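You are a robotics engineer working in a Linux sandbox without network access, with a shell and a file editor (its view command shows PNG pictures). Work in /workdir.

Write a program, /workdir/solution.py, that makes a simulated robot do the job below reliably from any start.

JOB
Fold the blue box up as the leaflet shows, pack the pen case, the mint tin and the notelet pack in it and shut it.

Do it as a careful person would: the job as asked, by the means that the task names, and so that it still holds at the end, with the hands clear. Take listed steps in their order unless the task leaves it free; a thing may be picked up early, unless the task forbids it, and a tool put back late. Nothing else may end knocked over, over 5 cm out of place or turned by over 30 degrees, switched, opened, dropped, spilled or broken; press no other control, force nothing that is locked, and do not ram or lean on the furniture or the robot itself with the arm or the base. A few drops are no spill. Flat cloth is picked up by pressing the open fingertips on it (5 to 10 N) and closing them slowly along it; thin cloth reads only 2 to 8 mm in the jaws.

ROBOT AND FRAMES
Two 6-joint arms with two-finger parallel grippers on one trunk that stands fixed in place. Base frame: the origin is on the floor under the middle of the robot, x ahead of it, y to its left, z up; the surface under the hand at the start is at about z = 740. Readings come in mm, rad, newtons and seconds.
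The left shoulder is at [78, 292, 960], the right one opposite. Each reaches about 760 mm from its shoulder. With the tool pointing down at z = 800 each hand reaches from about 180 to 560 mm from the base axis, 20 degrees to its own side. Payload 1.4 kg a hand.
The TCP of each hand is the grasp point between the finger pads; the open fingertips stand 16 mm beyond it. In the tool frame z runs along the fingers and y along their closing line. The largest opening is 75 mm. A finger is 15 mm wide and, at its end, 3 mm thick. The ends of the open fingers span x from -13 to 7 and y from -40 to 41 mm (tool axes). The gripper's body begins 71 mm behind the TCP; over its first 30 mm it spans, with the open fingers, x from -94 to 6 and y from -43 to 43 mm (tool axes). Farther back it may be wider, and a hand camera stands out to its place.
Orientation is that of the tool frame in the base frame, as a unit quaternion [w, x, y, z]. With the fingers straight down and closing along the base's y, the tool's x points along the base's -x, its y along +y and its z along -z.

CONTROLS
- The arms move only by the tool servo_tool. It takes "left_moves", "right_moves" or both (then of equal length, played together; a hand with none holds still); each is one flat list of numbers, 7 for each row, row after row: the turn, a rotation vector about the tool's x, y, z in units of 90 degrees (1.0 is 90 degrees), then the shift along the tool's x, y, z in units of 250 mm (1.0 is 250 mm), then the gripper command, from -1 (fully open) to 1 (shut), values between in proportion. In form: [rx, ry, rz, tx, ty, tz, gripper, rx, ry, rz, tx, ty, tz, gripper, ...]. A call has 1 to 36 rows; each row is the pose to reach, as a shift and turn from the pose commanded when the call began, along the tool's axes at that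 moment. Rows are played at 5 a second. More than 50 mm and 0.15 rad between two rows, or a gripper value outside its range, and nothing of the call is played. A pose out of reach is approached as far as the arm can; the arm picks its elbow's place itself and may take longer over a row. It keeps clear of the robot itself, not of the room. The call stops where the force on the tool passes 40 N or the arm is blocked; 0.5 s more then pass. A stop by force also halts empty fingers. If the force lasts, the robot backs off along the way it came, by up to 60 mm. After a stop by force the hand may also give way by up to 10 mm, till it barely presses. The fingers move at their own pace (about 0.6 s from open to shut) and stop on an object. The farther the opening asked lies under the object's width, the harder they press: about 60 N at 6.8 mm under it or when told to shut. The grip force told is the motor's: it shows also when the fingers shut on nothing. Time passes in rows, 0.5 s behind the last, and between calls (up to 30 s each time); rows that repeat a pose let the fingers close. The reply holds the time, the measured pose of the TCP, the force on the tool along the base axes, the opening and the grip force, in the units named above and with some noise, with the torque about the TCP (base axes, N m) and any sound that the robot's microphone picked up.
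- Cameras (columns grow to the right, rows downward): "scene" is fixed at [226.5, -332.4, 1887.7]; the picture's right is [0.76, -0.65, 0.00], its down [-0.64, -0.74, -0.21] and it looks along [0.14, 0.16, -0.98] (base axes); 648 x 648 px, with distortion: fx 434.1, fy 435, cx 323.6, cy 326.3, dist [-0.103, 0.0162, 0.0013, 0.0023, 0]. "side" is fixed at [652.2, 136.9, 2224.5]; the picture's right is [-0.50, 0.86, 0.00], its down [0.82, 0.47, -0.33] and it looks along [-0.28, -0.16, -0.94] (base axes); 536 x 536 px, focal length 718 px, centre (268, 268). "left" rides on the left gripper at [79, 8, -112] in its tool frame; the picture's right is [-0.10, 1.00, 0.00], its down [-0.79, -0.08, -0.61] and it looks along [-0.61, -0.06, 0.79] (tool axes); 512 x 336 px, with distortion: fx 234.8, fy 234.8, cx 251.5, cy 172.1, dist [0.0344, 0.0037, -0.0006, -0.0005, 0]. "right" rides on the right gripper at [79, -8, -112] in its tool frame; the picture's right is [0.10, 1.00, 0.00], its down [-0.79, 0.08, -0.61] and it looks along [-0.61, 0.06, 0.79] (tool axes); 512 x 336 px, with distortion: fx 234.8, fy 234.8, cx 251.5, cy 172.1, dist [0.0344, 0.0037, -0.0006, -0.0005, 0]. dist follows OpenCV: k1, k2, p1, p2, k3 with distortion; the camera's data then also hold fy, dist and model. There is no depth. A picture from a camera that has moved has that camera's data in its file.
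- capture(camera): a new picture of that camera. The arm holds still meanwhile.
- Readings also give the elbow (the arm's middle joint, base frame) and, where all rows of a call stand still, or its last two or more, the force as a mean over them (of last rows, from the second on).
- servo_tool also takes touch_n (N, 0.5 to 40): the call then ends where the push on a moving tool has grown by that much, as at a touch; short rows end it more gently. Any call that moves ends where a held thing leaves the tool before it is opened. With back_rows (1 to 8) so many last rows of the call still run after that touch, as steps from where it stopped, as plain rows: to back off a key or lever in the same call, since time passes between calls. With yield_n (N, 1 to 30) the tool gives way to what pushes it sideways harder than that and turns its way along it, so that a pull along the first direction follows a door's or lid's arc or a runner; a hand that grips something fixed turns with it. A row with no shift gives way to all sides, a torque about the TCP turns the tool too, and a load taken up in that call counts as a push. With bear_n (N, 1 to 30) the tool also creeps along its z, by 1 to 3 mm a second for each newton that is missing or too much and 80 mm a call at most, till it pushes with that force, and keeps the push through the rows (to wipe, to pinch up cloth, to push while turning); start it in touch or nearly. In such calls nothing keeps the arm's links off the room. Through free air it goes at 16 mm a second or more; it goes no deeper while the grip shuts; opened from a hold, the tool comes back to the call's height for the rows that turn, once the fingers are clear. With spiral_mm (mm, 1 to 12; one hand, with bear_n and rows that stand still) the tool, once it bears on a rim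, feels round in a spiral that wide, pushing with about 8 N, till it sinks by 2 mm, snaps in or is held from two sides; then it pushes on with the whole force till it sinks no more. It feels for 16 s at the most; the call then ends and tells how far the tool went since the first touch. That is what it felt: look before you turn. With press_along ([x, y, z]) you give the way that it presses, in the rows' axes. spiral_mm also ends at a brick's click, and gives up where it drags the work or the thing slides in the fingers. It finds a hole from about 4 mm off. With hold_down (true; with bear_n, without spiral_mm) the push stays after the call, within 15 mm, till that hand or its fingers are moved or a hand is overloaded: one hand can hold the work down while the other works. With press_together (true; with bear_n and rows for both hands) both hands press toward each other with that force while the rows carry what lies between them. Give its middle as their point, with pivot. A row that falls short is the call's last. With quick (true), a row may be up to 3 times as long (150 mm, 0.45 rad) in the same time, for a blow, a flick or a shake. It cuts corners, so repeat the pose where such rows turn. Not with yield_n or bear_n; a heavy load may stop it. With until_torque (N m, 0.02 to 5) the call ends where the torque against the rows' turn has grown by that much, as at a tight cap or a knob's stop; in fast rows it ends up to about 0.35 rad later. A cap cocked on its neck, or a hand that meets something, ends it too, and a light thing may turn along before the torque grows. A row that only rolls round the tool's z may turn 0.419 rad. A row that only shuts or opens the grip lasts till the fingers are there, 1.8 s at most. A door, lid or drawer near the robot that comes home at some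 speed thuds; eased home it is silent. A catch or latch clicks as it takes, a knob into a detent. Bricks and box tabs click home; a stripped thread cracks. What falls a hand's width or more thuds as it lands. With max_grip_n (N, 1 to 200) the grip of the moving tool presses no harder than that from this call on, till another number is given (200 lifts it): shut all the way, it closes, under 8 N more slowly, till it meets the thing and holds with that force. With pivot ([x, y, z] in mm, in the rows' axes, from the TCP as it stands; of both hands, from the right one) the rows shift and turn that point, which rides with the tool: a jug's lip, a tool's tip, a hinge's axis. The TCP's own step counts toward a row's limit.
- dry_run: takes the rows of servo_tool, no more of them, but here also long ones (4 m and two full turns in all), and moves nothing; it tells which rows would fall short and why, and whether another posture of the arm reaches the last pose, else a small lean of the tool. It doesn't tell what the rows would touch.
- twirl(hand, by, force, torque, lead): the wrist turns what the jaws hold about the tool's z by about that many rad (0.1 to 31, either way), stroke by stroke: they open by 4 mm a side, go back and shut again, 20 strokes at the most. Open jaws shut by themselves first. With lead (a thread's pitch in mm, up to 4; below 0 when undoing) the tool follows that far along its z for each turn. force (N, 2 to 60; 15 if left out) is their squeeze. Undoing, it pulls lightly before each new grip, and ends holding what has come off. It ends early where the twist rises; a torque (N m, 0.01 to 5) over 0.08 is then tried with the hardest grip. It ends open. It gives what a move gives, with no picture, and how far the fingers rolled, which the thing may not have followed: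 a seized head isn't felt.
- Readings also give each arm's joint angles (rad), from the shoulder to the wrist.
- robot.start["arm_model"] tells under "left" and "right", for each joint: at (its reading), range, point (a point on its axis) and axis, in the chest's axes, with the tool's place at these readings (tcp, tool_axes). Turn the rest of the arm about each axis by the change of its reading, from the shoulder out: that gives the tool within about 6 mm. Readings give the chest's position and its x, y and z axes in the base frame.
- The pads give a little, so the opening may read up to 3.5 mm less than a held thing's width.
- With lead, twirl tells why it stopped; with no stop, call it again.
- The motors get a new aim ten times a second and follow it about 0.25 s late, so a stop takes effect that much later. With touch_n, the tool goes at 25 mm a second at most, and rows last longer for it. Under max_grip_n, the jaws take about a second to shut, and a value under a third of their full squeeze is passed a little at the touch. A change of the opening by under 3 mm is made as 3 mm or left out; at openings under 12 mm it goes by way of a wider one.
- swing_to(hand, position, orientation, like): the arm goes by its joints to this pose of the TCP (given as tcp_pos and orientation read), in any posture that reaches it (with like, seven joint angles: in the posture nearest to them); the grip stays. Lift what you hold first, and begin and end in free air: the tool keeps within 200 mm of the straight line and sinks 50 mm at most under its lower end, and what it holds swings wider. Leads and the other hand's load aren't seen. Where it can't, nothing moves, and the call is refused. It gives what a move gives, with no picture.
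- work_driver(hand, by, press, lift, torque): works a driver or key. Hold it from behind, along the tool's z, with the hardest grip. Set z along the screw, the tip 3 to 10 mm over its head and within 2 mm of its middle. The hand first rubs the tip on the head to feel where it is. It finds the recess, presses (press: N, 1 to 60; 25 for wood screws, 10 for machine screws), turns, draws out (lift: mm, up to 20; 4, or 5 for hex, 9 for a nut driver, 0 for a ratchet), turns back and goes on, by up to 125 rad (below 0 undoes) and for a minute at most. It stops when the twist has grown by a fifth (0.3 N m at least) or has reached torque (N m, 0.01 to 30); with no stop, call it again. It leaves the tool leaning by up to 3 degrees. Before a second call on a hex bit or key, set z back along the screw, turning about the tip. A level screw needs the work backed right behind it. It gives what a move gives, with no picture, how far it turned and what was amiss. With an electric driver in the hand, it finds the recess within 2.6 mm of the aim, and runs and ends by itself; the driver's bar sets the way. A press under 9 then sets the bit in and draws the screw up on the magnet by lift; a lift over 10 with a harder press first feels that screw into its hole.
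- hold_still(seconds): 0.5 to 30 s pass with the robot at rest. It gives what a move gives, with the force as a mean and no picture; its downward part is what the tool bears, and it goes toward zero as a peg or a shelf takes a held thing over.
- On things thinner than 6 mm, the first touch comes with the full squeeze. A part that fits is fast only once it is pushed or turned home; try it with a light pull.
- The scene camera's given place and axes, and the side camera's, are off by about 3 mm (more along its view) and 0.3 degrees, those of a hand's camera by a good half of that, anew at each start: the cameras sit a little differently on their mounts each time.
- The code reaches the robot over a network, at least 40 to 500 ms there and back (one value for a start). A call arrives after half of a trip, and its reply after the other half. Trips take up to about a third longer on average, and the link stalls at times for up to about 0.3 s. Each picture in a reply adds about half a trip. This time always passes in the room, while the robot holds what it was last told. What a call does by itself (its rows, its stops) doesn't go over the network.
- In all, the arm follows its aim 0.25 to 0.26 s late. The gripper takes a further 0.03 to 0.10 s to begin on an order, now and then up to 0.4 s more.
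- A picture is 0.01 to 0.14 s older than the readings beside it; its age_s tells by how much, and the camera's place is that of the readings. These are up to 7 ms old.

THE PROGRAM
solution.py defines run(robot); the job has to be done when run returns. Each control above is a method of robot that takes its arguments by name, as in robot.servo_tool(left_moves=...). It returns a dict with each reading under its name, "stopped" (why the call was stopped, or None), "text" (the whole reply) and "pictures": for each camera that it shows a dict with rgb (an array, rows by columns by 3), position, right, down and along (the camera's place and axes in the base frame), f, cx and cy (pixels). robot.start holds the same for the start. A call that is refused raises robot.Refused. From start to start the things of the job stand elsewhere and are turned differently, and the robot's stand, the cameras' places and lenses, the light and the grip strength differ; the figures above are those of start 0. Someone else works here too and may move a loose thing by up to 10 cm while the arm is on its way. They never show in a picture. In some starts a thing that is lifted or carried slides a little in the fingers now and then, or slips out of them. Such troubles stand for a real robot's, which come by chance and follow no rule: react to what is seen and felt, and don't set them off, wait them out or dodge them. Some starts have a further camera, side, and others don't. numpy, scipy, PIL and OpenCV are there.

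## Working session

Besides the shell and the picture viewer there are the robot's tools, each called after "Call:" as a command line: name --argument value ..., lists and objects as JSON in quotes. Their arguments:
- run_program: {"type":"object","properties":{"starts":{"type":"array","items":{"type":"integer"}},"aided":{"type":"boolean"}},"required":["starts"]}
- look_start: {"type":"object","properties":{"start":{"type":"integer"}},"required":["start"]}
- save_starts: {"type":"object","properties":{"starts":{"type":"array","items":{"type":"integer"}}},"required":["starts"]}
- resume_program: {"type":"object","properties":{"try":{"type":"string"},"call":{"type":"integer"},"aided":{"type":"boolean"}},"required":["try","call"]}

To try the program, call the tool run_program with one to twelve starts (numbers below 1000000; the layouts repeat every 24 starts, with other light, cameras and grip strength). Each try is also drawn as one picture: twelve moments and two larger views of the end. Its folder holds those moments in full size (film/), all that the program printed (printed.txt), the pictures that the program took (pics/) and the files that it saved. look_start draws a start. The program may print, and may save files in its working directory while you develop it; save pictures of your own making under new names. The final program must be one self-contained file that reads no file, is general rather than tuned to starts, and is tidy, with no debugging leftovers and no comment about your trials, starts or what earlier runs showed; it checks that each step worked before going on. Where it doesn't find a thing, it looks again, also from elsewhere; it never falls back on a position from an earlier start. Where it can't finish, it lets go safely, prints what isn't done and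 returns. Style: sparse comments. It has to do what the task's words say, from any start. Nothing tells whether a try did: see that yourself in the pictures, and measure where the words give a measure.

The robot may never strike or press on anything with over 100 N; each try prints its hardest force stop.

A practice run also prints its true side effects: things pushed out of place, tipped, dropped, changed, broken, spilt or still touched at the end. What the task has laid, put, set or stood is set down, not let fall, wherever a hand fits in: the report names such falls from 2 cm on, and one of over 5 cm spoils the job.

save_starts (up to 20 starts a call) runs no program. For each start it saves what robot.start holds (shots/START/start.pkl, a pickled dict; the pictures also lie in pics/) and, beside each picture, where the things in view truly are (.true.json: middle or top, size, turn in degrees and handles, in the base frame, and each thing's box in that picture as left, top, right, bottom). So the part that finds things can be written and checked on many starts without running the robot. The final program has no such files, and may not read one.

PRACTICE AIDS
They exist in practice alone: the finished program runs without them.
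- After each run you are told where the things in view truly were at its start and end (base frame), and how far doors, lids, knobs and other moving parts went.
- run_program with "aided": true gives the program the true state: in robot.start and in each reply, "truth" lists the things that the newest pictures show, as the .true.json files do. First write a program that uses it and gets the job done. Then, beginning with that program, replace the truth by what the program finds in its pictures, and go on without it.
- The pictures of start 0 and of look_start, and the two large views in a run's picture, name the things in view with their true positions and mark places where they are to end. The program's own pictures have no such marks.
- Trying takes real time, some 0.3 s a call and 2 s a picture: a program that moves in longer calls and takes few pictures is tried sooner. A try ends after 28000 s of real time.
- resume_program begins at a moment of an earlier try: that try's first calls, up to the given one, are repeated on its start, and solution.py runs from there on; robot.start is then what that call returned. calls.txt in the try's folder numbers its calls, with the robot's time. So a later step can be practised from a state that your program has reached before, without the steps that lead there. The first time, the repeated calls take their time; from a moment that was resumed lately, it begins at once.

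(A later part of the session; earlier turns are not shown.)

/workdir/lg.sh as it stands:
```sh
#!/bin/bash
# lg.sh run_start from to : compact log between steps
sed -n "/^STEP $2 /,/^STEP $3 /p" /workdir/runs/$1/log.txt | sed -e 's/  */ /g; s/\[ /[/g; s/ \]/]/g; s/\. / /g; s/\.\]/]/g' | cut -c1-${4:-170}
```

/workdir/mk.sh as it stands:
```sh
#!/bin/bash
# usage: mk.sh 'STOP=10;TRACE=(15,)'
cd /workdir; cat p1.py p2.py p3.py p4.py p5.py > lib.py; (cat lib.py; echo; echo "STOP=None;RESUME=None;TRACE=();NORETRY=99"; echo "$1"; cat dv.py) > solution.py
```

Call:
run_program --starts '[110,108,111]' --aided true

```text
start 110: the program ran to its end; ended at 112 s after 66 calls; force stops 0; side effects: none; picture: runs/071_start110/film.png
truly, at the start (base frame, mm): blue box middle [409.0, 78.0, 741.0], turned -173.0 degrees; pen case middle [553.0, -381.0, 750.0], turned 26.0 degrees; blue box inside top [410.0, 77.0, 743.0], turned -173.0 degrees; mint tin middle [667.0, 364.0, 750.0], turned 72.0 degrees; notelet pack middle [354.0, 324.0, 749.0], turned 27.0 degrees; blue box right back ear middle [303.0, -50.0, 741.0], turned to 0.0 degrees (shut 90.0, open 0.0); blue box right lid wing middle [326.0, -162.0, 741.0], turned to 0.0 degrees (shut 90.0, open 0.0); blue box back wall middle [423.0, -37.0, 741.0], turned to -0.0 degrees (shut 90.0, open 0.0); blue box lid middle [436.0, -146.0, 741.0], turned to 0.0 degrees (shut 90.0, open 0.0); blue box right front ear middle [276.0, 181.0, 741.0], turned to -0.0 degrees (shut 90.0, open 0.0); blue box right side middle [290.0, 65.0, 741.0], turned to 0.0 degrees (shut 90.0, open 0.0); blue box front wall middle [396.0, 193.0, 741.0], turned to -0.0 degrees (shut 90.0, open 0.0); blue box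 wall top middle [393.0, 221.0, 741.0], turned to -0.0 degrees (shut 90.0, open 0.0); blue box lid flap middle [448.0, -252.0, 741.0], turned to 0.0 degrees (shut 90.0, open 0.0); blue box inner wall middle [390.0, 247.0, 741.0], turned to 0.0 degrees (shut 90.0, open 0.0); blue box left lid wing middle [546.0, -137.0, 741.0], turned to 0.0 degrees (shut 90.0, open 0.0)
truly, at the end (base frame, mm): blue box middle [409.0, 78.0, 741.0], turned -173.0 degrees; pen case middle [553.0, -381.0, 750.0], turned 26.0 degrees; blue box inside top [410.0, 77.0, 743.0], turned -173.0 degrees; mint tin middle [556.0, 359.0, 750.0], turned 1.0 degrees; notelet pack middle [354.0, 324.0, 749.0], turned 27.0 degrees; blue box left front ear middle [516.0, 209.0, 741.0], turned to -0.0 degrees (shut 90.0, open 0.0); blue box inner wall middle [390.0, 247.0, 741.0], turned to 0.0 degrees (shut 90.0, open 0.0); blue box wall top middle [393.0, 221.0, 741.0], turned to -0.0 degrees (shut 90.0, open 0.0); blue box front wall middle [396.0, 193.0, 741.0], turned to -0.0 degrees (shut 90.0, open 0.0); blue box left side middle [529.0, 92.0, 741.0], turned to 0.0 degrees (shut 90.0, open 0.0); blue box right lid wing middle [326.0, -162.0, 741.0], turned to 0.0 degrees (shut 90.0, open 0.0); blue box lid flap middle [448.0, -252.0, 741.0], turned to 0.0 degrees (shut 90.0, open 0.0); blue box right front ear middle [276.0, 181.0, 741.0], turned to -0.0 degrees (shut 90.0, open 0.0); blue box lid middle [436.0, -146.0, 741.0], turned to 0.0 degrees (shut 90.0, open 0.0); blue box right back ear middle [303.0, -50.0, 741.0], turned to 0.0 degrees (shut 90.0, open 0.0); blue box right side middle [290.0, 65.0, 741.0], turned to 0.0 degrees (shut 90.0, open 0.0)
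truly, parts that move: blue box right back ear turns from 90 (shut) to 0 (open) degrees: 0 at the start, 0 to 0 on the way, 0 at the end; blue box right lid wing turns from 90 (shut) to 0 (open) degrees: 0 at the start, 0 to 0 on the way, 0 at the end; blue box back wall turns from 90 (shut) to 0 (open) degrees: -0 at the start, -0 to -0 on the way, -0 at the end; blue box lid turns from 90 (shut) to 0 (open) degrees: 0 at the start, 0 to 0 on the way, 0 at the end; blue box right front ear turns from 90 (shut) to 0 (open) degrees: -0 at the start, -0 to -0 on the way, -0 at the end; blue box right side turns from 90 (shut) to 0 (open) degrees: 0 at the start, 0 to 0 on the way, 0 at the end; blue box front wall turns from 90 (shut) to 0 (open) degrees: -0 at the start, -0 to -0 on the way, -0 at the end; blue box wall top turns from 90 (shut) to 0 (open) degrees: -0 at the start, -0 to -0 on the way, -0 at the end

start 108: the program ran to its end; ended at 122 s after 79 calls; force stops 0; side effects: none; picture: runs/071_start108/film.png
truly, at the start (base frame, mm): blue box middle [480.0, 158.0, 741.0], turned 151.0 degrees; pen case middle [509.0, -360.0, 750.0], turned -5.0 degrees; blue box inside top [479.0, 156.0, 743.0], turned 151.0 degrees; mint tin middle [693.0, 402.0, 750.0], turned 58.0 degrees; notelet pack middle [437.0, 451.0, 749.0], turned -62.0 degrees; blue box right lid wing middle [272.0, 11.0, 741.0], turned to 0.0 degrees (shut 90.0, open 0.0); blue box lid middle [370.0, -40.0, 741.0], turned to -0.0 degrees (shut 90.0, open 0.0); blue box right side middle [375.0, 216.0, 741.0], turned to 0.0 degrees (shut 90.0, open 0.0); blue box right front ear middle [432.0, 319.0, 741.0], turned to -0.0 degrees (shut 90.0, open 0.0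); blue box lid flap middle [319.0, -133.0, 741.0], turned to 0.0 degrees (shut 90.0, open 0.0); blue box right back ear middle [319.0, 115.0, 741.0], turned to 0.0 degrees (shut 90.0, open 0.0); blue box back wall middle [424.0, 57.0, 741.0], turned to -0.0 degrees (shut 90.0, open 0.0); blue box left lid wing middle [466.0, -97.0, 741.0], turned to 0.0 degrees (shut 90.0, open 0.0); blue box front wall middle [536.0, 259.0, 741.0], turned to -0.0 degrees (shut 90.0, open 0.0); blue box wall top middle [550.0, 283.0, 741.0], turned to -0.0 degrees (shut 90.0, open 0.0); blue box inner wall middle [563.0, 307.0, 741.0], turned to 0.0 degrees (shut 90.0, open 0.0)
truly, at the end (base frame, mm): blue box middle [477.0, 156.0, 741.0], turned 152.0 degrees; pen case middle [510.0, -372.0, 750.0], turned 29.0 degrees; blue box inside top [477.0, 154.0, 743.0], turned 152.0 degrees; mint tin middle [546.0, 447.0, 750.0], turned 60.0 degrees; notelet pack middle [437.0, 451.0, 749.0], turned -62.0 degrees; blue box inner wall middle [558.0, 306.0, 742.0], turned to 0.0 degrees (shut 90.0, open 0.0); blue box wall top middle [546.0, 282.0, 742.0], turned to 0.0 degrees (shut 90.0, open 0.0); blue box right front ear middle [427.0, 316.0, 741.0], turned to 0.0 degrees (shut 90.0, open 0.0); blue box front wall middle [532.0, 258.0, 742.0], turned to 0.0 degrees (shut 90.0, open 0.0); blue box left front ear middle [639.0, 202.0, 742.0], turned to 0.0 degrees (shut 90.0, open 0.0); blue box right side middle [371.0, 213.0, 741.0], turned to -0.0 degrees (shut 90.0, open 0.0); blue box lid flap middle [320.0, -136.0, 741.0], turned to 0.0 degrees (shut 90.0, open 0.0); blue box left side middle [584.0, 99.0, 741.0], turned to -0.0 degrees (shut 90.0, open 0.0); blue box lid middle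 [370.0, -43.0, 741.0], turned to 0.0 degrees (shut 90.0, open 0.0); blue box right back ear middle [317.0, 112.0, 742.0], turned to 0.0 degrees (shut 90.0, open 0.0); blue box left lid wing middle [466.0, -99.0, 741.0], turned to 0.0 degrees (shut 90.0, open 0.0)
truly, parts that move: blue box right lid wing turns from 90 (shut) to 0 (open) degrees: 0 at the start, 0 to 0 on the way, 0 at the end; blue box lid turns from 90 (shut) to 0 (open) degrees: -0 at the start, -0 to -0 on the way, 0 at the end; blue box right side turns from 90 (shut) to 0 (open) degrees: 0 at the start, 0 to 0 on the way, -0 at the end; blue box right front ear turns from 90 (shut) to 0 (open) degrees: -0 at the start, -0 to -0 on the way, 0 at the end; blue box lid flap turns from 90 (shut) to 0 (open) degrees: 0 at the start, 0 to 0 on the way, 0 at the end; blue box right back ear turns from 90 (shut) to 0 (open) degrees: 0 at the start, 0 to 0 on the way, 0 at the end; blue box back wall turns from 90 (shut) to 0 (open) degrees: -0 at the start, -0 to -0 on the way, 0 at the end; blue box left lid wing turns from 90 (shut) to 0 (open) degrees: 0 at the start, 0 to 0 on the way, 0 at the end

start 111: the program ran to its end; ended at 165 s after 102 calls; force stops 0; side effects: none; picture: runs/071_start111/film.png
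truly, at the start (base frame, mm): blue box middle [481.0, 164.0, 741.0], turned 148.0 degrees; pen case middle [481.0, -278.0, 750.0], turned -156.0 degrees; blue box inside top [480.0, 163.0, 743.0], turned 148.0 degrees; mint tin middle [681.0, 423.0, 750.0], turned 132.0 degrees; notelet pack middle [459.0, 441.0, 749.0], turned -1.0 degrees; blue box right lid wing middle [266.0, 27.0, 741.0], turned to 0.0 degrees (shut 90.0, open 0.0); blue box lid middle [362.0, -28.0, 741.0], turned to -0.0 degrees (shut 90.0, open 0.0); blue box lid flap middle [307.0, -119.0, 741.0], turned to 0.0 degrees (shut 90.0, open 0.0); blue box right back ear middle [318.0, 129.0, 741.0], turned to 0.0 degrees (shut 90.0, open 0.0); blue box right side middle [379.0, 228.0, 741.0], turned to 0.0 degrees (shut 90.0, open 0.0); blue box back wall middle [420.0, 66.0, 741.0], turned to -0.0 degrees (shut 90.0, open 0.0); blue box left lid wing middle [455.0, -89.0, 741.0], turned to 0.0 degrees (shut 90.0, open 0.0); blue box right front ear middle [441.0, 327.0, 741.0], turned to -0.0 degrees (shut 90.0, open 0.0); blue box left back ear middle [523.0, 3.0, 741.0], turned to 0.0 degrees (shut 90.0, open 0.0); blue box front wall middle [542.0, 263.0, 741.0], turned to -0.0 degrees (shut 90.0, open 0.0); blue box wall top middle [557.0, 286.0, 741.0], turned to -0.0 degrees (shut 90.0, open 0.0)
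truly, at the end (base frame, mm): blue box middle [443.0, 118.0, 742.0], turned 150.0 degrees; pen case middle [503.0, -374.0, 750.0], turned -150.0 degrees; blue box inside top [442.0, 117.0, 743.0], turned 150.0 degrees; mint tin middle [357.0, 377.0, 750.0], turned 90.0 degrees; notelet pack middle [459.0, 441.0, 749.0], turned -1.0 degrees; blue box right front ear middle [396.0, 280.0, 742.0], turned to 0.0 degrees (shut 90.0, open 0.0); blue box inner wall middle [527.0, 266.0, 742.0], turned to -0.1 degrees (shut 90.0, open 0.0); blue box wall top middle [513.0, 243.0, 742.0], turned to -0.1 degrees (shut 90.0, open 0.0); blue box right side middle [338.0, 178.0, 742.0], turned to -0.0 degrees (shut 90.0, open 0.0); blue box front wall middle [500.0, 219.0, 742.0], turned to -0.1 degrees (shut 90.0, open 0.0); blue box lid flap middle [279.0, -171.0, 741.0], turned to 0.0 degrees (shut 90.0, open 0.0); blue box left lid wing middle [426.0, -136.0, 741.0], turned to 0.0 degrees (shut 90.0, open 0.0); blue box lid middle [331.0, -79.0, 741.0], turned to -0.0 degrees (shut 90.0, open 0.0); blue box right back ear middle [281.0, 78.0, 741.0], turned to 0.0 degrees (shut 90.0, open 0.0); blue box left front ear middle [605.0, 161.0, 742.0], turned to 0.0 degrees (shut 90.0, open 0.0); blue box right lid wing middle [233.0, -27.0, 741.0], turned to -0.0 degrees (shut 90.0, open 0.0)
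truly, parts that move: blue box right lid wing turns from 90 (shut) to 0 (open) degrees: 0 at the start, 0 to 0 on the way, -0 at the end; blue box lid turns from 90 (shut) to 0 (open) degrees: -0 at the start, -0 to -0 on the way, -0 at the end; blue box lid flap turns from 90 (shut) to 0 (open) degrees: 0 at the start, 0 to 0 on the way, 0 at the end; blue box right back ear turns from 90 (shut) to 0 (open) degrees: 0 at the start, 0 to 0 on the way, 0 at the end; blue box right side turns from 90 (shut) to 0 (open) degrees: 0 at the start, 0 to 0 on the way, -0 at the end; blue box back wall turns from 90 (shut) to 0 (open) degrees: -0 at the start, -0 to -0 on the way, 0 at the end; blue box left lid wing turns from 90 (shut) to 0 (open) degrees: 0 at the start, 0 to 0 on the way, 0 at the end; blue box right front ear turns from 90 (shut) to 0 (open) degrees: -0 at the start, -0 to -0 on the way, 0 at the end
```

```bash
cd /workdir && for s in 110 108 111; do echo == $s; ./lg.sh 071_start$s 3 4 150; done
```

```text
== 110
STEP 3 set the mint tin aside call 41 t 69 real 113
 item 43 mint tin left 0 [656.4 352.9] 71.6 e 13.9 true [667.0, 364.0, 750.0] 72.0 0
 44 slide l at [-323.7 -247.7 37.7] lag [-0.7 1.5 3.7] F [3 0 3] w 0.0 39
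 45 slide l at [-205 -267.5 29.5] lag [-0.5 0.7 -4.5] F [-3 0 -4] w 0.0 40
 item 47 mint tin left 0 [534.9 349.6] 71.6 e 27.4 true [546.0, 368.0, 750.0] 72.0 0
 item 49 mint tin left 0 [542 363.5] 71.6 e 0.3 true [546.0, 368.0, 750.0] 72.0 0
 item 51 mint tin left 0 [542.1 366.4] 71.6 e 0.5 true [546.0, 368.0, 750.0] 72.0 0
 52 pick l at [-166 -271.2 32.9] lag [-0.9 -0.2 3.4] F [-2 1 1] w 69.9 0
 53 pick l at [-166.1 -271.2 6.3] lag [-1 -0.2 0.8] F [1 1 1] w 69.9 0
 54 pinch l at [-166.2 -270.3 5.4] lag [-1.1 0.8 -0.1] F [1 -1 1] w 44.3 30
 55 pick l at [-159 -270.2 13.7] lag [6.1 0.9 -11.7] F [1 0 -1] w 44.3 30
 look 0.97 58 [409.4 78.2 186.8] err [-3.9 -1.9 -0]
 item 58 mint tin left 20 [527.5 361.2] 0.0 e 9.0 true [543.0, 362.0, 764.0] 1.0 1
 59 put l at [-171.6 -263.7 27] lag [0 -2.4 1.6] F [4 0 0] w 44.3 30
 60 put l at [-172.2 -260.8 5.5] lag [-0.5 0.6 1.1] F [7 -1 2] w 44.3 30
 61 put l at [-173.8 -261 5.5] lag [-2.2 0.4 1] F [0 0 0] w 57.4 0
 62 put l at [-169.8 -260.9 67.6] lag [1.8 0.4 -6.9] F [0 0 -1] w 57.4 0
 item 64 mint tin left 0 [547.5 360] 0.0 e 2.0 true [556.0, 359.0, 750.0] 1.0 0
END ok 64 t 111 real 162
 true 66 [409.5 78.3 186.8]
== 108
STEP 3 set the mint tin aside call 55 t 88 real 133
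 item 58 mint tin left 0 [688.1 391.2] 58.0 e 9.9 true [693.0, 402.0, 750.0] 58.0 0
 59 slide l at [-105.1 -345.5 36.3] lag [0.2 -0.6 2.3] F [5 6 2] w 0.0 42
 60 slide l at [29.8 -263.1 32] lag [-0.8 -2.6 -2] F [0 1 -1] w 0.0 42
 item 62 mint tin left 0 [529.2 379] 59.0 e 14.8 true [535.0, 394.0, 750.0] 59.0 0
 item 64 mint tin left 0 [533.3 388] 59.0 e 0.5 true [535.0, 394.0, 750.0] 59.0 0
 65 pick l at [63.3 -226.5 33.1] lag [-2.4 0.2 3.6] F [3 3 2] w 69.9 0
 66 pick l at [65.1 -227.2 5.7] lag [-0.7 -0.5 0.3] F [-1 0 1] w 69.9 0
 67 pinch l at [65.7 -226.8 4.5] lag [-0.1 -0.1 -1] F [2 1 0] w 44.3 32
 68 pick l at [69.4 -223.2 13.8] lag [3.6 3.5 -11.7] F [2 1 -2] w 44.3 32
 look 0.95 71 [477.3 155.9 151.5] err [-3 -2 0.3]
 item 71 mint tin left 20 [535 436.3] 63.4 e 4.7 true [539.0, 445.0, 768.0] 60.0 1
 72 put l at [79.2 -282.3 24.2] lag [0.4 1.1 -1.3] F [1 2 0] w 44.3 32
 73 put l at [77.5 -283.9 8.7] lag [-1.2 -0.5 4.2] F [3 3 0] w 44.3 32
 74 put l at [78.1 -283.6 6.9] lag [-0.6 -0.2 2.4] F [2 3 0] w 57.2 0
 75 put l at [79.9 -283.4 69] lag [1.2 0.1 -5.5] F [6 6 -2] w 57.2 0
 item 77 mint tin left 0 [552.5 444.4] 60.3 e 2.6 true [546.0, 447.0, 750.0] 60.0 0
END ok 77 t 121 real 178
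 true 79 [477.3 155.9 151.5]
== 111
STEP 3 set the mint tin aside call 55 t 95 real 137
 item 58 mint tin left 0 [681.5 418.6] 132.3 e 7.9 true [681.0, 423.0, 750.0] 132.0 0
 59 slide l at [-63.2 -356.7 36.5] lag [-0.2 0.5 2.5] F [0 0 1] w 0.0 41
 60 slide l at [1.6 -193.5 34.8] lag [-1.6 -3.6 0.8] F [-3 -3 -4] w 0.0 41
 item 62 mint tin left 0 [545.6 311.9] 135.0 e 26.3 true [537.0, 325.0, 750.0] 134.0 0
 item 64 mint tin left 0 [538.1 325.6] 135.0 e 3.3 true [537.0, 325.0, 750.0] 134.0 0
 item 66 mint tin left 0 [538.1 325.6] 135.0 e 3.3 true [537.0, 325.0, 750.0] 134.0 0
 67 pick l at [35.7 -169.4 33.4] lag [-0.7 -1.9 4] F [0 1 1] w 69.8 0
 68 pick l at [36.8 -168.5 6.6] lag [0.4 -1.1 1.2] F [-1 -1 1] w 69.8 0
 69 pinch l at [37.8 -167.3 3.8] lag [1.4 0.2 -1.6] F [0 -1 1] w 44.5 31
 70 pick l at [41.9 -166.1 15.2] lag [5.5 1.3 -10.3] F [-4 -3 -3] w 44.5 30
 !! 71 ['stopped in row 4 (left hand): the held thing left the tool; the commanded pose is now the measured one']
FAILED 71 stopped in row 4 (left hand): the held thing left the tool; the commanded pose is now the measured one ['make_room', 'put', 'travel', 'go', 
 true 73 [443 118.3 150.5]
 look 0.97 83 [442.7 118.3 150.2] err [-0.8 -3.3 0.1]
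 item 84 mint tin scene 0 [520.9 328.1] 131.2 e 0.6 true [522.0, 331.0, 752.0] 131.0 3
 item 87 mint tin left 0 [523.8 329.9] 131.2 e 1.6 true [522.0, 331.0, 752.0] 131.0 3
 88 pick l at [33.3 -225.6 34] lag [-1.4 -1.6 5] F [-5 -4 0] w 70.0 0
 89 pick l at [35.1 -224.5 5.5] lag [0.4 -0.5 0.5] F [-2 -1 1] w 70.0 0
 90 pinch l at [35.9 -224.1 2.9] lag [1.2 -0.1 -2.1] F [-1 -2 0] w 44.9 31
 91 pick l at [39.7 -221.9 14] lag [5 2.1 -11] F [-4 -2 -2] w 44.9 31
 look 0.97 94 [442.7 118.3 150.2] err [1.3 -0.7 -0.1]
 item 94 mint tin left 20 [361.9 405] 170.0 e 28.2 true [358.0, 376.0, 771.0] 90.0 3
 95 put l at [200.3 -185.3 23.1] lag [-1.4 0.8 -1.9] F [-2 -1 -1] w 44.9 31
 96 put l at [201.4 -185.7 6.9] lag [-0.3 0.4 2.9] F [-1 0 0] w 44.9 31
 97 put l at [201.7 -185.5 6.4] lag [-0.1 0.6 2.4] F [1 0 1] w 56.9 0
 98 put l at [203.5 -184.1 72.4] lag [1.8 2 -1.6] F [0 0 -1] w 56.9 0
 item 100 mint tin left 0 [360 378.8] 90.0 e 1.5 true [357.0, 377.0, 750.0] 90.0 0
END ok 100 t 164 real 234
 true 102 [442.8 118.2 150.3]
```

```bash
cd /workdir && ./mk.sh '' && cp lib.py solution.py && mkdir -p bak/v6 && cp p?.py lib.py dv.py bak/v6/ && python3 -m pyflakes solution.py 2>&1 | head; python3 -c "import ast;ast.parse(open('solution.py').read())"
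```

```text
python3.13: No module named pyflakes
```

Call:
run_program --starts '[132,134,135,138,130,120,121,122,124,126,128,139]'

```text
start 132: the program ran to its end; ended at 948 s after 524 calls; force stops 1, the hardest at 40 N; side effects: none; picture: runs/072_start132/film.png
truly, at the start (base frame, mm): blue box middle [480.0, 158.0, 741.0], turned 151.0 degrees; pen case middle [509.0, -360.0, 750.0], turned -5.0 degrees; blue box inside top [479.0, 156.0, 743.0], turned 151.0 degrees; mint tin middle [693.0, 402.0, 750.0], turned 58.0 degrees; notelet pack middle [437.0, 451.0, 749.0], turned -62.0 degrees; blue box right lid wing middle [272.0, 11.0, 741.0], turned to 0.0 degrees (shut 90.0, open 0.0); blue box lid middle [370.0, -40.0, 741.0], turned to -0.0 degrees (shut 90.0, open 0.0); blue box lid flap middle [319.0, -133.0, 741.0], turned to 0.0 degrees (shut 90.0, open 0.0); blue box right back ear middle [319.0, 115.0, 741.0], turned to 0.0 degrees (shut 90.0, open 0.0); blue box back wall middle [424.0, 57.0, 741.0], turned to -0.0 degrees (shut 90.0, open 0.0); blue box right side middle [375.0, 216.0, 741.0], turned to 0.0 degrees (shut 90.0, open 0.0); blue box left lid wing middle [466.0, -97.0, 741.0], turned to 0.0 degrees (shut 90.0, open 0.0); blue box right front ear middle [432.0, 319.0, 741.0], turned to -0.0 degrees (shut 90.0, open 0.0); blue box left back ear middle [530.0, -1.0, 741.0], turned to 0.0 degrees (shut 90.0, open 0.0); blue box front wall middle [536.0, 259.0, 741.0], turned to -0.0 degrees (shut 90.0, open 0.0); blue box wall top middle [550.0, 283.0, 741.0], turned to -0.0 degrees (shut 90.0, open 0.0)
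truly, at the end (base frame, mm): blue box middle [407.0, 116.0, 741.0], turned -178.0 degrees; pen case middle [410.0, 70.0, 753.0], turned 1.0 degrees; blue box inside top [407.0, 115.0, 743.0], turned -178.0 degrees; mint tin middle [446.0, 135.0, 753.0], turned -88.0 degrees; notelet pack middle [363.0, 135.0, 752.0], turned -88.0 degrees; blue box wall top middle [404.0, 205.0, 790.0], turned to 85.7 degrees (shut 90.0, open 0.0); blue box front wall middle [403.0, 208.0, 766.0], turned to 89.4 degrees (shut 90.0, open 0.0); blue box inner wall middle [404.0, 201.0, 766.0], turned to 93.5 degrees (shut 90.0, open 0.0); blue box lid flap middle [404.0, 197.0, 763.0], turned to 85.1 degrees (shut 90.0, open 0.0); blue box right side middle [310.0, 113.0, 766.0], turned to 89.6 degrees (shut 90.0, open 0.0); blue box right lid wing middle [315.0, 108.0, 767.0], turned to 88.6 degrees (shut 90.0, open 0.0); blue box left front ear middle [471.0, 207.0, 766.0], turned to 89.6 degrees (shut 90.0, open 0.0); blue box lid middle [407.0, 109.0, 786.0], turned to 94.6 degrees (shut 90.0, open 0.0); blue box right back ear middle [340.0, 26.0, 766.0], turned to 89.7 degrees (shut 90.0, open 0.0); blue box left lid wing middle [499.0, 115.0, 767.0], turned to 89.4 degrees (shut 90.0, open 0.0); blue box left side middle [503.0, 120.0, 766.0], turned to 89.6 degrees (shut 90.0, open 0.0)
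truly, parts that move: blue box right lid wing turns from 90 (shut) to 0 (open) degrees: 0 at the start, 0 to 149.4 on the way, 88.6 at the end; blue box lid turns from 90 (shut) to 0 (open) degrees: -0 at the start, -0.2 to 94.6 on the way, 94.6 at the end; blue box lid flap turns from 90 (shut) to 0 (open) degrees: 0 at the start, -9.2 to 133.6 on the way, 85.1 at the end; blue box right back ear turns from 90 (shut) to 0 (open) degrees: 0 at the start, -14.5 to 149.7 on the way, 89.7 at the end; blue box back wall turns from 90 (shut) to 0 (open) degrees: -0 at the start, -1.9 to 90.5 on the way, 87.5 at the end; blue box right side turns from 90 (shut) to 0 (open) degrees: 0 at the start, 0 to 142.8 on the way, 89.6 at the end; blue box left lid wing turns from 90 (shut) to 0 (open) degrees: 0 at the start, 0 to 150.7 on the way, 89.4 at the end; blue box right front ear turns from 90 (shut) to 0 (open) degrees: -0 at the start, -14.2 to 149.5 on the way, 89.8 at the end

start 134: the program ran to its end; ended at 875 s after 523 calls; force stops 1, the hardest at 40 N; side effects: none; picture: runs/072_start134/film.png
truly, at the start (base frame, mm): blue box middle [409.0, 79.0, 741.0], turned -173.0 degrees; pen case middle [553.0, -380.0, 750.0], turned 26.0 degrees; blue box inside top [410.0, 77.0, 743.0], turned -173.0 degrees; mint tin middle [667.0, 364.0, 750.0], turned 72.0 degrees; notelet pack middle [354.0, 325.0, 749.0], turned 27.0 degrees; blue box right back ear middle [303.0, -50.0, 741.0], turned to 0.0 degrees (shut 90.0, open 0.0); blue box right lid wing middle [326.0, -162.0, 741.0], turned to 0.0 degrees (shut 90.0, open 0.0); blue box back wall middle [423.0, -36.0, 741.0], turned to -0.0 degrees (shut 90.0, open 0.0); blue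 box lid middle [436.0, -146.0, 741.0], turned to 0.0 degrees (shut 90.0, open 0.0); blue box right side middle [290.0, 65.0, 741.0], turned to 0.0 degrees (shut 90.0, open 0.0); blue box inner wall middle [390.0, 247.0, 741.0], turned to 0.0 degrees (shut 90.0, open 0.0); blue box wall top middle [393.0, 221.0, 741.0], turned to -0.0 degrees (shut 90.0, open 0.0); blue box right front ear middle [276.0, 181.0, 741.0], turned to -0.0 degrees (shut 90.0, open 0.0); blue box front wall middle [396.0, 194.0, 741.0], turned to -0.0 degrees (shut 90.0, open 0.0); blue box lid flap middle [448.0, -252.0, 741.0], turned to 0.0 degrees (shut 90.0, open 0.0); blue box left back ear middle [542.0, -22.0, 741.0], turned to 0.0 degrees (shut 90.0, open 0.0)
truly, at the end (base frame, mm): blue box middle [393.0, 115.0, 741.0], turned -180.0 degrees; pen case middle [398.0, 70.0, 753.0], turned 0.0 degrees; blue box inside top [393.0, 114.0, 743.0], turned -180.0 degrees; mint tin middle [435.0, 144.0, 753.0], turned -90.0 degrees; notelet pack middle [350.0, 140.0, 752.0], turned -89.0 degrees; blue box wall top middle [392.0, 204.0, 790.0], turned to 85.0 degrees (shut 90.0, open 0.0); blue box front wall middle [392.0, 207.0, 766.0], turned to 89.4 degrees (shut 90.0, open 0.0); blue box inner wall middle [392.0, 200.0, 767.0], turned to 94.2 degrees (shut 90.0, open 0.0); blue box lid flap middle [392.0, 196.0, 763.0], turned to 85.1 degrees (shut 90.0, open 0.0); blue box right side middle [296.0, 115.0, 766.0], turned to 89.6 degrees (shut 90.0, open 0.0); blue box right lid wing middle [300.0, 111.0, 767.0], turned to 88.7 degrees (shut 90.0, open 0.0); blue box left front ear middle [460.0, 204.0, 766.0], turned to 89.6 degrees (shut 90.0, open 0.0); blue box lid middle [393.0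, 108.0, 786.0], turned to 94.6 degrees (shut 90.0, open 0.0); blue box right back ear middle [323.0, 27.0, 766.0], turned to 89.4 degrees (shut 90.0, open 0.0); blue box left lid wing middle [485.0, 111.0, 767.0], turned to 89.1 degrees (shut 90.0, open 0.0); blue box left side middle [489.0, 116.0, 766.0], turned to 89.6 degrees (shut 90.0, open 0.0)
truly, parts that move: blue box right back ear turns from 90 (shut) to 0 (open) degrees: 0 at the start, -15.4 to 149.7 on the way, 89.4 at the end; blue box right lid wing turns from 90 (shut) to 0 (open) degrees: 0 at the start, 0 to 149.6 on the way, 88.7 at the end; blue box back wall turns from 90 (shut) to 0 (open) degrees: -0 at the start, -2 to 90.5 on the way, 87.5 at the end; blue box lid turns from 90 (shut) to 0 (open) degrees: 0 at the start, -0.6 to 94.6 on the way, 94.6 at the end; blue box right side turns from 90 (shut) to 0 (open) degrees: 0 at the start, 0 to 143.1 on the way, 89.6 at the end; blue box inner wall turns from 90 (shut) to 0 (open) degrees: 0 at the start, -0.3 to 109.5 on the way, 94.2 at the end; blue box wall top turns from 90 (shut) to 0 (open) degrees: -0 at the start, -0 to 97.8 on the way, 85 at the end; blue box right front ear turns from 90 (shut) to 0 (open) degrees: -0 at the start, -14.9 to 149.6 on the way, 89.6 at the end

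start 135: the program ran to its end; ended at 868 s after 503 calls; force stops 0; side effects: none; picture: runs/072_start135/film.png
truly, at the start (base frame, mm): blue box middle [481.0, 164.0, 741.0], turned 148.0 degrees; pen case middle [481.0, -278.0, 750.0], turned -156.0 degrees; blue box inside top [480.0, 163.0, 743.0], turned 148.0 degrees; mint tin middle [681.0, 423.0, 750.0], turned 132.0 degrees; notelet pack middle [459.0, 441.0, 749.0], turned -1.0 degrees; blue box right lid wing middle [266.0, 27.0, 741.0], turned to 0.0 degrees (shut 90.0, open 0.0); blue box lid flap middle [307.0, -119.0, 741.0], turned to 0.0 degrees (shut 90.0, open 0.0); blue box lid middle [362.0, -28.0, 741.0], turned to -0.0 degrees (shut 90.0, open 0.0); blue box right back ear middle [318.0, 129.0, 741.0], turned to 0.0 degrees (shut 90.0, open 0.0); blue box back wall middle [420.0, 66.0, 741.0], turned to -0.0 degrees (shut 90.0, open 0.0); blue box left lid wing middle [455.0, -89.0, 741.0], turned to 0.0 degrees (shut 90.0, open 0.0); blue box left back ear middle [523.0, 3.0, 741.0], turned to 0.0 degrees (shut 90.0, open 0.0); blue box right side middle [379.0, 228.0, 741.0], turned to 0.0 degrees (shut 90.0, open 0.0); blue box left side middle [584.0, 101.0, 741.0], turned to 0.0 degrees (shut 90.0, open 0.0); blue box right front ear middle [441.0, 327.0, 741.0], turned to -0.0 degrees (shut 90.0, open 0.0)
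truly, at the end (base frame, mm): blue box middle [404.0, 118.0, 741.0], turned -180.0 degrees; pen case middle [407.0, 75.0, 753.0], turned -180.0 degrees; blue box inside top [404.0, 116.0, 743.0], turned -180.0 degrees; mint tin middle [446.0, 141.0, 753.0], turned 91.0 degrees; notelet pack middle [361.0, 141.0, 752.0], turned -90.0 degrees; blue box right front ear middle [336.0, 206.0, 766.0], turned to 89.6 degrees (shut 90.0, open 0.0); blue box wall top middle [404.0, 206.0, 790.0], turned to 85.7 degrees (shut 90.0, open 0.0); blue box front wall middle [404.0, 210.0, 766.0], turned to 89.4 degrees (shut 90.0, open 0.0); blue box inner wall middle [404.0, 203.0, 766.0], turned to 93.4 degrees (shut 90.0, open 0.0); blue box lid flap middle [404.0, 198.0, 763.0], turned to 85.1 degrees (shut 90.0, open 0.0); blue box right side middle [308.0, 117.0, 766.0], turned to 89.6 degrees (shut 90.0, open 0.0); blue box right lid wing middle [312.0, 113.0, 767.0], turned to 88.3 degrees (shut 90.0, open 0.0); blue box lid middle [404.0, 111.0, 786.0], turned to 94.7 degrees (shut 90.0, open 0.0); blue box left front ear middle [471.0, 207.0, 766.0], turned to 89.6 degrees (shut 90.0, open 0.0); blue box right back ear middle [335.0, 29.0, 766.0], turned to 89.5 degrees (shut 90.0, open 0.0); blue box left lid wing middle [497.0, 114.0, 767.0], turned to 89.2 degrees (shut 90.0, open 0.0)
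truly, parts that move: blue box right lid wing turns from 90 (shut) to 0 (open) degrees: 0 at the start, 0 to 149.2 on the way, 88.3 at the end; blue box lid flap turns from 90 (shut) to 0 (open) degrees: 0 at the start, -11.2 to 132.5 on the way, 85.1 at the end; blue box lid turns from 90 (shut) to 0 (open) degrees: -0 at the start, -0.5 to 94.7 on the way, 94.7 at the end; blue box right back ear turns from 90 (shut) to 0 (open) degrees: 0 at the start, -16.8 to 149.7 on the way, 89.5 at the end; blue box back wall turns from 90 (shut) to 0 (open) degrees: -0 at the start, -1.9 to 90.5 on the way, 87.5 at the end; blue box left lid wing turns from 90 (shut) to 0 (open) degrees: 0 at the start, 0 to 150.6 on the way, 89.2 at the end; blue box left back ear turns from 90 (shut) to 0 (open) degrees: 0 at the start, -23.6 to 148 on the way, 89.4 at the end; blue box right side turns from 90 (shut) to 0 (open) degrees: 0 at the start, 0 to 143.5 on the way, 89.6 at the end

start 138: the program ran to its end; ended at 933 s after 520 calls; force stops 0; side effects: none; picture: runs/072_start138/film.png
truly, at the start (base frame, mm): blue box middle [369.0, -93.0, 741.0], turned -143.0 degrees; pen case middle [395.0, -486.0, 750.0], turned -167.0 degrees; blue box inside top [370.0, -94.0, 743.0], turned -143.0 degrees; mint tin middle [533.0, 162.0, 750.0], turned 63.0 degrees; notelet pack middle [486.0, 274.0, 749.0], turned -108.0 degrees; blue box inner wall middle [267.0, 43.0, 741.0], turned to 0.0 degrees (shut 90.0, open 0.0); blue box wall top middle [283.0, 22.0, 741.0], turned to -0.0 degrees (shut 90.0, open 0.0); blue box front wall middle [300.0, 0.0, 741.0], turned to -0.0 degrees (shut 90.0, open 0.0); blue box right side middle [273.0,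 -165.0, 741.0], turned to 0.0 degrees (shut 90.0, open 0.0); blue box left front ear middle [395.0, 74.0, 741.0], turned to -0.0 degrees (shut 90.0, open 0.0); blue box right front ear middle [202.0, -71.0, 741.0], turned to -0.0 degrees (shut 90.0, open 0.0); blue box right back ear middle [342.0, -257.0, 741.0], turned to 0.0 degrees (shut 90.0, open 0.0); blue box back wall middle [439.0, -185.0, 741.0], turned to -0.0 degrees (shut 90.0, open 0.0); blue box left side middle [466.0, -20.0, 741.0], turned to 0.0 degrees (shut 90.0, open 0.0); blue box right lid wing middle [418.0, -343.0, 741.0], turned to 0.0 degrees (shut 90.0, open 0.0); blue box lid middle [505.0, -274.0, 741.0], turned to 0.0 degrees (shut 90.0, open 0.0)
truly, at the end (base frame, mm): blue box middle [391.0, 115.0, 741.0], turned 180.0 degrees; pen case middle [394.0, 67.0, 753.0], turned 179.0 degrees; blue box inside top [391.0, 113.0, 743.0], turned 180.0 degrees; mint tin middle [437.0, 141.0, 753.0], turned -89.0 degrees; blue box right front ear middle [324.0, 204.0, 766.0], turned to 89.6 degrees (shut 90.0, open 0.0); blue box wall top middle [391.0, 203.0, 790.0], turned to 89.5 degrees (shut 90.0, open 0.0); blue box front wall middle [391.0, 207.0, 766.0], turned to 89.4 degrees (shut 90.0, open 0.0); blue box inner wall middle [391.0, 200.0, 766.0], turned to 89.7 degrees (shut 90.0, open 0.0); blue box lid flap middle [391.0, 195.0, 763.0], turned to 85.1 degrees (shut 90.0, open 0.0); blue box right side middle [294.0, 115.0, 766.0], turned to 89.6 degrees (shut 90.0, open 0.0); blue box right lid wing middle [298.0, 111.0, 767.0], turned to 88.3 degrees (shut 90.0, open 0.0); blue box left front ear middle [458.0, 203.0, 766.0], turned to 89.6 degrees (shut 90.0, open 0.0); blue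 box lid middle [391.0, 108.0, 786.0], turned to 94.6 degrees (shut 90.0, open 0.0); blue box right back ear middle [321.0, 27.0, 766.0], turned to 89.4 degrees (shut 90.0, open 0.0); blue box left lid wing middle [483.0, 110.0, 767.0], turned to 89.2 degrees (shut 90.0, open 0.0); blue box left side middle [487.0, 115.0, 766.0], turned to 89.6 degrees (shut 90.0, open 0.0)
truly, parts that move: blue box inner wall turns from 90 (shut) to 0 (open) degrees: 0 at the start, 0 to 109.2 on the way, 89.7 at the end; blue box wall top turns from 90 (shut) to 0 (open) degrees: -0 at the start, -0 to 105.8 on the way, 89.5 at the end; blue box front wall turns from 90 (shut) to 0 (open) degrees: -0 at the start, -0.3 to 90.5 on the way, 89.4 at the end; blue box right side turns from 90 (shut) to 0 (open) degrees: 0 at the start, 0 to 143.5 on the way, 89.6 at the end; blue box left front ear turns from 90 (shut) to 0 (open) degrees: -0 at the start, -24.2 to 146.6 on the way, 89.6 at the end; blue box right front ear turns from 90 (shut) to 0 (open) degrees: -0 at the start, -16.4 to 149.3 on the way, 89.6 at the end; blue box right back ear turns from 90 (shut) to 0 (open) degrees: 0 at the start, -16.8 to 148.6 on the way, 89.4 at the end; blue box back wall turns from 90 (shut) to 0 (open) degrees: -0 at the start, -2 to 90.5 on the way, 87.5 at the end

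start 130: the program ran to its end; ended at 943 s after 574 calls; force stops 5, the hardest at 40 N; side effects: none; picture: runs/072_start130/film.png
truly, at the start (base frame, mm): blue box middle [388.0, -163.0, 741.0], turned -2.0 degrees; pen case middle [312.0, -443.0, 750.0], turned 175.0 degrees; blue box inside top [389.0, -162.0, 743.0], turned -2.0 degrees; mint tin middle [451.0, 451.0, 750.0], turned -70.0 degrees; notelet pack middle [189.0, 62.0, 749.0], turned -164.0 degrees; blue box left side middle [268.0, -159.0, 741.0], turned to 0.0 degrees (shut 90.0, open 0.0); blue box front wall middle [385.0, -279.0, 741.0], turned to -0.0 degrees (shut 90.0, open 0.0); blue box left front ear middle [264.0, -277.0, 741.0], turned to -0.0 degrees (shut 90.0, open 0.0); blue box wall top middle [384.0, -306.0, 741.0], turned to -0.0 degrees (shut 90.0, open 0.0); blue box inner wall middle [383.0, -333.0, 741.0], turned to 0.0 degrees (shut 90.0, open 0.0); blue box back wall middle [392.0, -48.0, 741.0], turned to -0.0 degrees (shut 90.0, open 0.0); blue box right side middle [509.0, -167.0, 741.0], turned to 0.0 degrees (shut 90.0, open 0.0); blue box left back ear middle [272.0, -44.0, 741.0], turned to 0.0 degrees (shut 90.0, open 0.0); blue box right front ear middle [505.0, -285.0, 741.0], turned to -0.0 degrees (shut 90.0, open 0.0); blue box left lid wing middle [286.0, 70.0, 741.0], turned to 0.0 degrees (shut 90.0, open 0.0); blue box right back ear middle [513.0, -52.0, 741.0], turned to 0.0 degrees (shut 90.0, open 0.0)
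truly, at the end (base frame, mm): blue box middle [398.0, -108.0, 741.0], turned -1.0 degrees; pen case middle [397.0, -146.0, 753.0], turned 179.0 degrees; blue box inside top [398.0, -107.0, 743.0], turned -1.0 degrees; mint tin middle [439.0, -72.0, 753.0], turned 90.0 degrees; notelet pack middle [357.0, -74.0, 752.0], turned -90.0 degrees; blue box left front ear middle [329.0, -196.0, 766.0], turned to 89.6 degrees (shut 90.0, open 0.0); blue box wall top middle [397.0, -197.0, 790.0], turned to 85.8 degrees (shut 90.0, open 0.0); blue box front wall middle [397.0, -200.0, 766.0], turned to 89.4 degrees (shut 90.0, open 0.0); blue box inner wall middle [397.0, -193.0, 766.0], turned to 93.3 degrees (shut 90.0, open 0.0); blue box lid flap middle [397.0, -188.0, 764.0], turned to 85.2 degrees (shut 90.0, open 0.0); blue box left side middle [301.0, -107.0, 766.0], turned to 89.6 degrees (shut 90.0, open 0.0); blue box left lid wing middle [305.0, -103.0, 768.0], turned to 88.2 degrees (shut 90.0, open 0.0); blue box right front ear middle [464.0, -197.0, 766.0], turned to 89.6 degrees (shut 90.0, open 0.0); blue box lid middle [398.0, -101.0, 786.0], turned to 94.5 degrees (shut 90.0, open 0.0); blue box left back ear middle [329.0, -19.0, 766.0], turned to 89.4 degrees (shut 90.0, open 0.0); blue box right lid wing middle [490.0, -105.0, 768.0], turned to 88.2 degrees (shut 90.0, open 0.0)
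truly, parts that move: blue box left side turns from 90 (shut) to 0 (open) degrees: 0 at the start, 0 to 143.3 on the way, 89.6 at the end; blue box front wall turns from 90 (shut) to 0 (open) degrees: -0 at the start, -0.8 to 90.5 on the way, 89.4 at the end; blue box left front ear turns from 90 (shut) to 0 (open) degrees: -0 at the start, -15.8 to 148.9 on the way, 89.6 at the end; blue box wall top turns from 90 (shut) to 0 (open) degrees: -0 at the start, -0 to 98.1 on the way, 85.8 at the end; blue box inner wall turns from 90 (shut) to 0 (open) degrees: 0 at the start, -0.1 to 109.5 on the way, 93.3 at the end; blue box back wall turns from 90 (shut) to 0 (open) degrees: -0 at the start, -2 to 90.5 on the way, 87.5 at the end; blue box right side turns from 90 (shut) to 0 (open) degrees: 0 at the start, 0 to 146.2 on the way, 89.1 at the end; blue box left back ear turns from 90 (shut) to 0 (open) degrees: 0 at the start, -16.3 to 149.5 on the way, 89.4 at the end

start 120: the program ran to its end; ended at 834 s after 508 calls; force stops 2, the hardest at 40 N; side effects: none; picture: runs/072_start120/film.png
truly, at the start (base frame, mm): blue box middle [401.0, -12.0, 741.0], turned 161.0 degrees; pen case middle [265.0, -463.0, 750.0], turned 86.0 degrees; blue box inside top [400.0, -13.0, 743.0], turned 161.0 degrees; mint tin middle [258.0, 321.0, 750.0], turned -10.0 degrees; notelet pack middle [460.0, 296.0, 749.0], turned -165.0 degrees; blue box right front ear middle [324.0, 138.0, 741.0], turned to -0.0 degrees (shut 90.0, open 0.0); blue box back wall middle [364.0, -121.0, 741.0], turned to -0.0 degrees (shut 90.0, open 0.0); blue box right back ear middle [250.0, -83.0, 741.0], turned to 0.0 degrees (shut 90.0, open 0.0); blue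 box right side middle [287.0, 27.0, 741.0], turned to 0.0 degrees (shut 90.0, open 0.0); blue box lid middle [329.0, -226.0, 741.0], turned to 0.0 degrees (shut 90.0, open 0.0); blue box right lid wing middle [223.0, -194.0, 741.0], turned to 0.0 degrees (shut 90.0, open 0.0); blue box front wall middle [438.0, 98.0, 741.0], turned to -0.0 degrees (shut 90.0, open 0.0); blue box wall top middle [446.0, 124.0, 741.0], turned to -0.0 degrees (shut 90.0, open 0.0); blue box inner wall middle [455.0, 149.0, 741.0], turned to 0.0 degrees (shut 90.0, open 0.0); blue box left back ear middle [478.0, -159.0, 741.0], turned to 0.0 degrees (shut 90.0, open 0.0); blue box left lid wing middle [433.0, -265.0, 741.0], turned to 0.0 degrees (shut 90.0, open 0.0)
truly, at the end (base frame, mm): blue box middle [391.0, 117.0, 741.0], turned -178.0 degrees; pen case middle [392.0, 74.0, 753.0], turned -178.0 degrees; blue box inside top [391.0, 116.0, 743.0], turned -178.0 degrees; mint tin middle [432.0, 146.0, 753.0], turned 92.0 degrees; blue box right front ear middle [321.0, 204.0, 766.0], turned to 89.6 degrees (shut 90.0, open 0.0); blue box wall top middle [389.0, 206.0, 790.0], turned to 85.4 degrees (shut 90.0, open 0.0); blue box front wall middle [388.0, 209.0, 766.0], turned to 89.4 degrees (shut 90.0, open 0.0); blue box inner wall middle [389.0, 202.0, 766.0], turned to 93.7 degrees (shut 90.0, open 0.0); blue box lid flap middle [389.0, 197.0, 765.0], turned to 85.5 degrees (shut 90.0, open 0.0); blue box right side middle [294.0, 115.0, 766.0], turned to 89.5 degrees (shut 90.0, open 0.0); blue box right lid wing middle [298.0, 110.0, 768.0], turned to 88.3 degrees (shut 90.0, open 0.0); blue box left front ear middle [456.0, 207.0, 766.0], turned to 89.6 degrees (shut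 90.0, open 0.0); blue box lid middle [391.0, 110.0, 787.0], turned to 94.2 degrees (shut 90.0, open 0.0); blue box right back ear middle [323.0, 27.0, 766.0], turned to 89.4 degrees (shut 90.0, open 0.0); blue box left lid wing middle [483.0, 115.0, 768.0], turned to 89.5 degrees (shut 90.0, open 0.0); blue box left side middle [488.0, 120.0, 766.0], turned to 89.5 degrees (shut 90.0, open 0.0)
truly, parts that move: blue box right front ear turns from 90 (shut) to 0 (open) degrees: -0 at the start, -15.8 to 149.6 on the way, 89.6 at the end; blue box back wall turns from 90 (shut) to 0 (open) degrees: -0 at the start, -2 to 90.5 on the way, 87.5 at the end; blue box right back ear turns from 90 (shut) to 0 (open) degrees: 0 at the start, -16.3 to 150 on the way, 89.4 at the end; blue box right side turns from 90 (shut) to 0 (open) degrees: 0 at the start, 0 to 143.3 on the way, 89.5 at the end; blue box lid turns from 90 (shut) to 0 (open) degrees: 0 at the start, -0.8 to 94.2 on the way, 94.2 at the end; blue box right lid wing turns from 90 (shut) to 0 (open) degrees: 0 at the start, 0 to 149 on the way, 88.3 at the end; blue box front wall turns from 90 (shut) to 0 (open) degrees: -0 at the start, -0.1 to 90.6 on the way, 89.4 at the end; blue box wall top turns from 90 (shut) to 0 (open) degrees: -0 at the start, -0.1 to 97.9 on the way, 85.4 at the end

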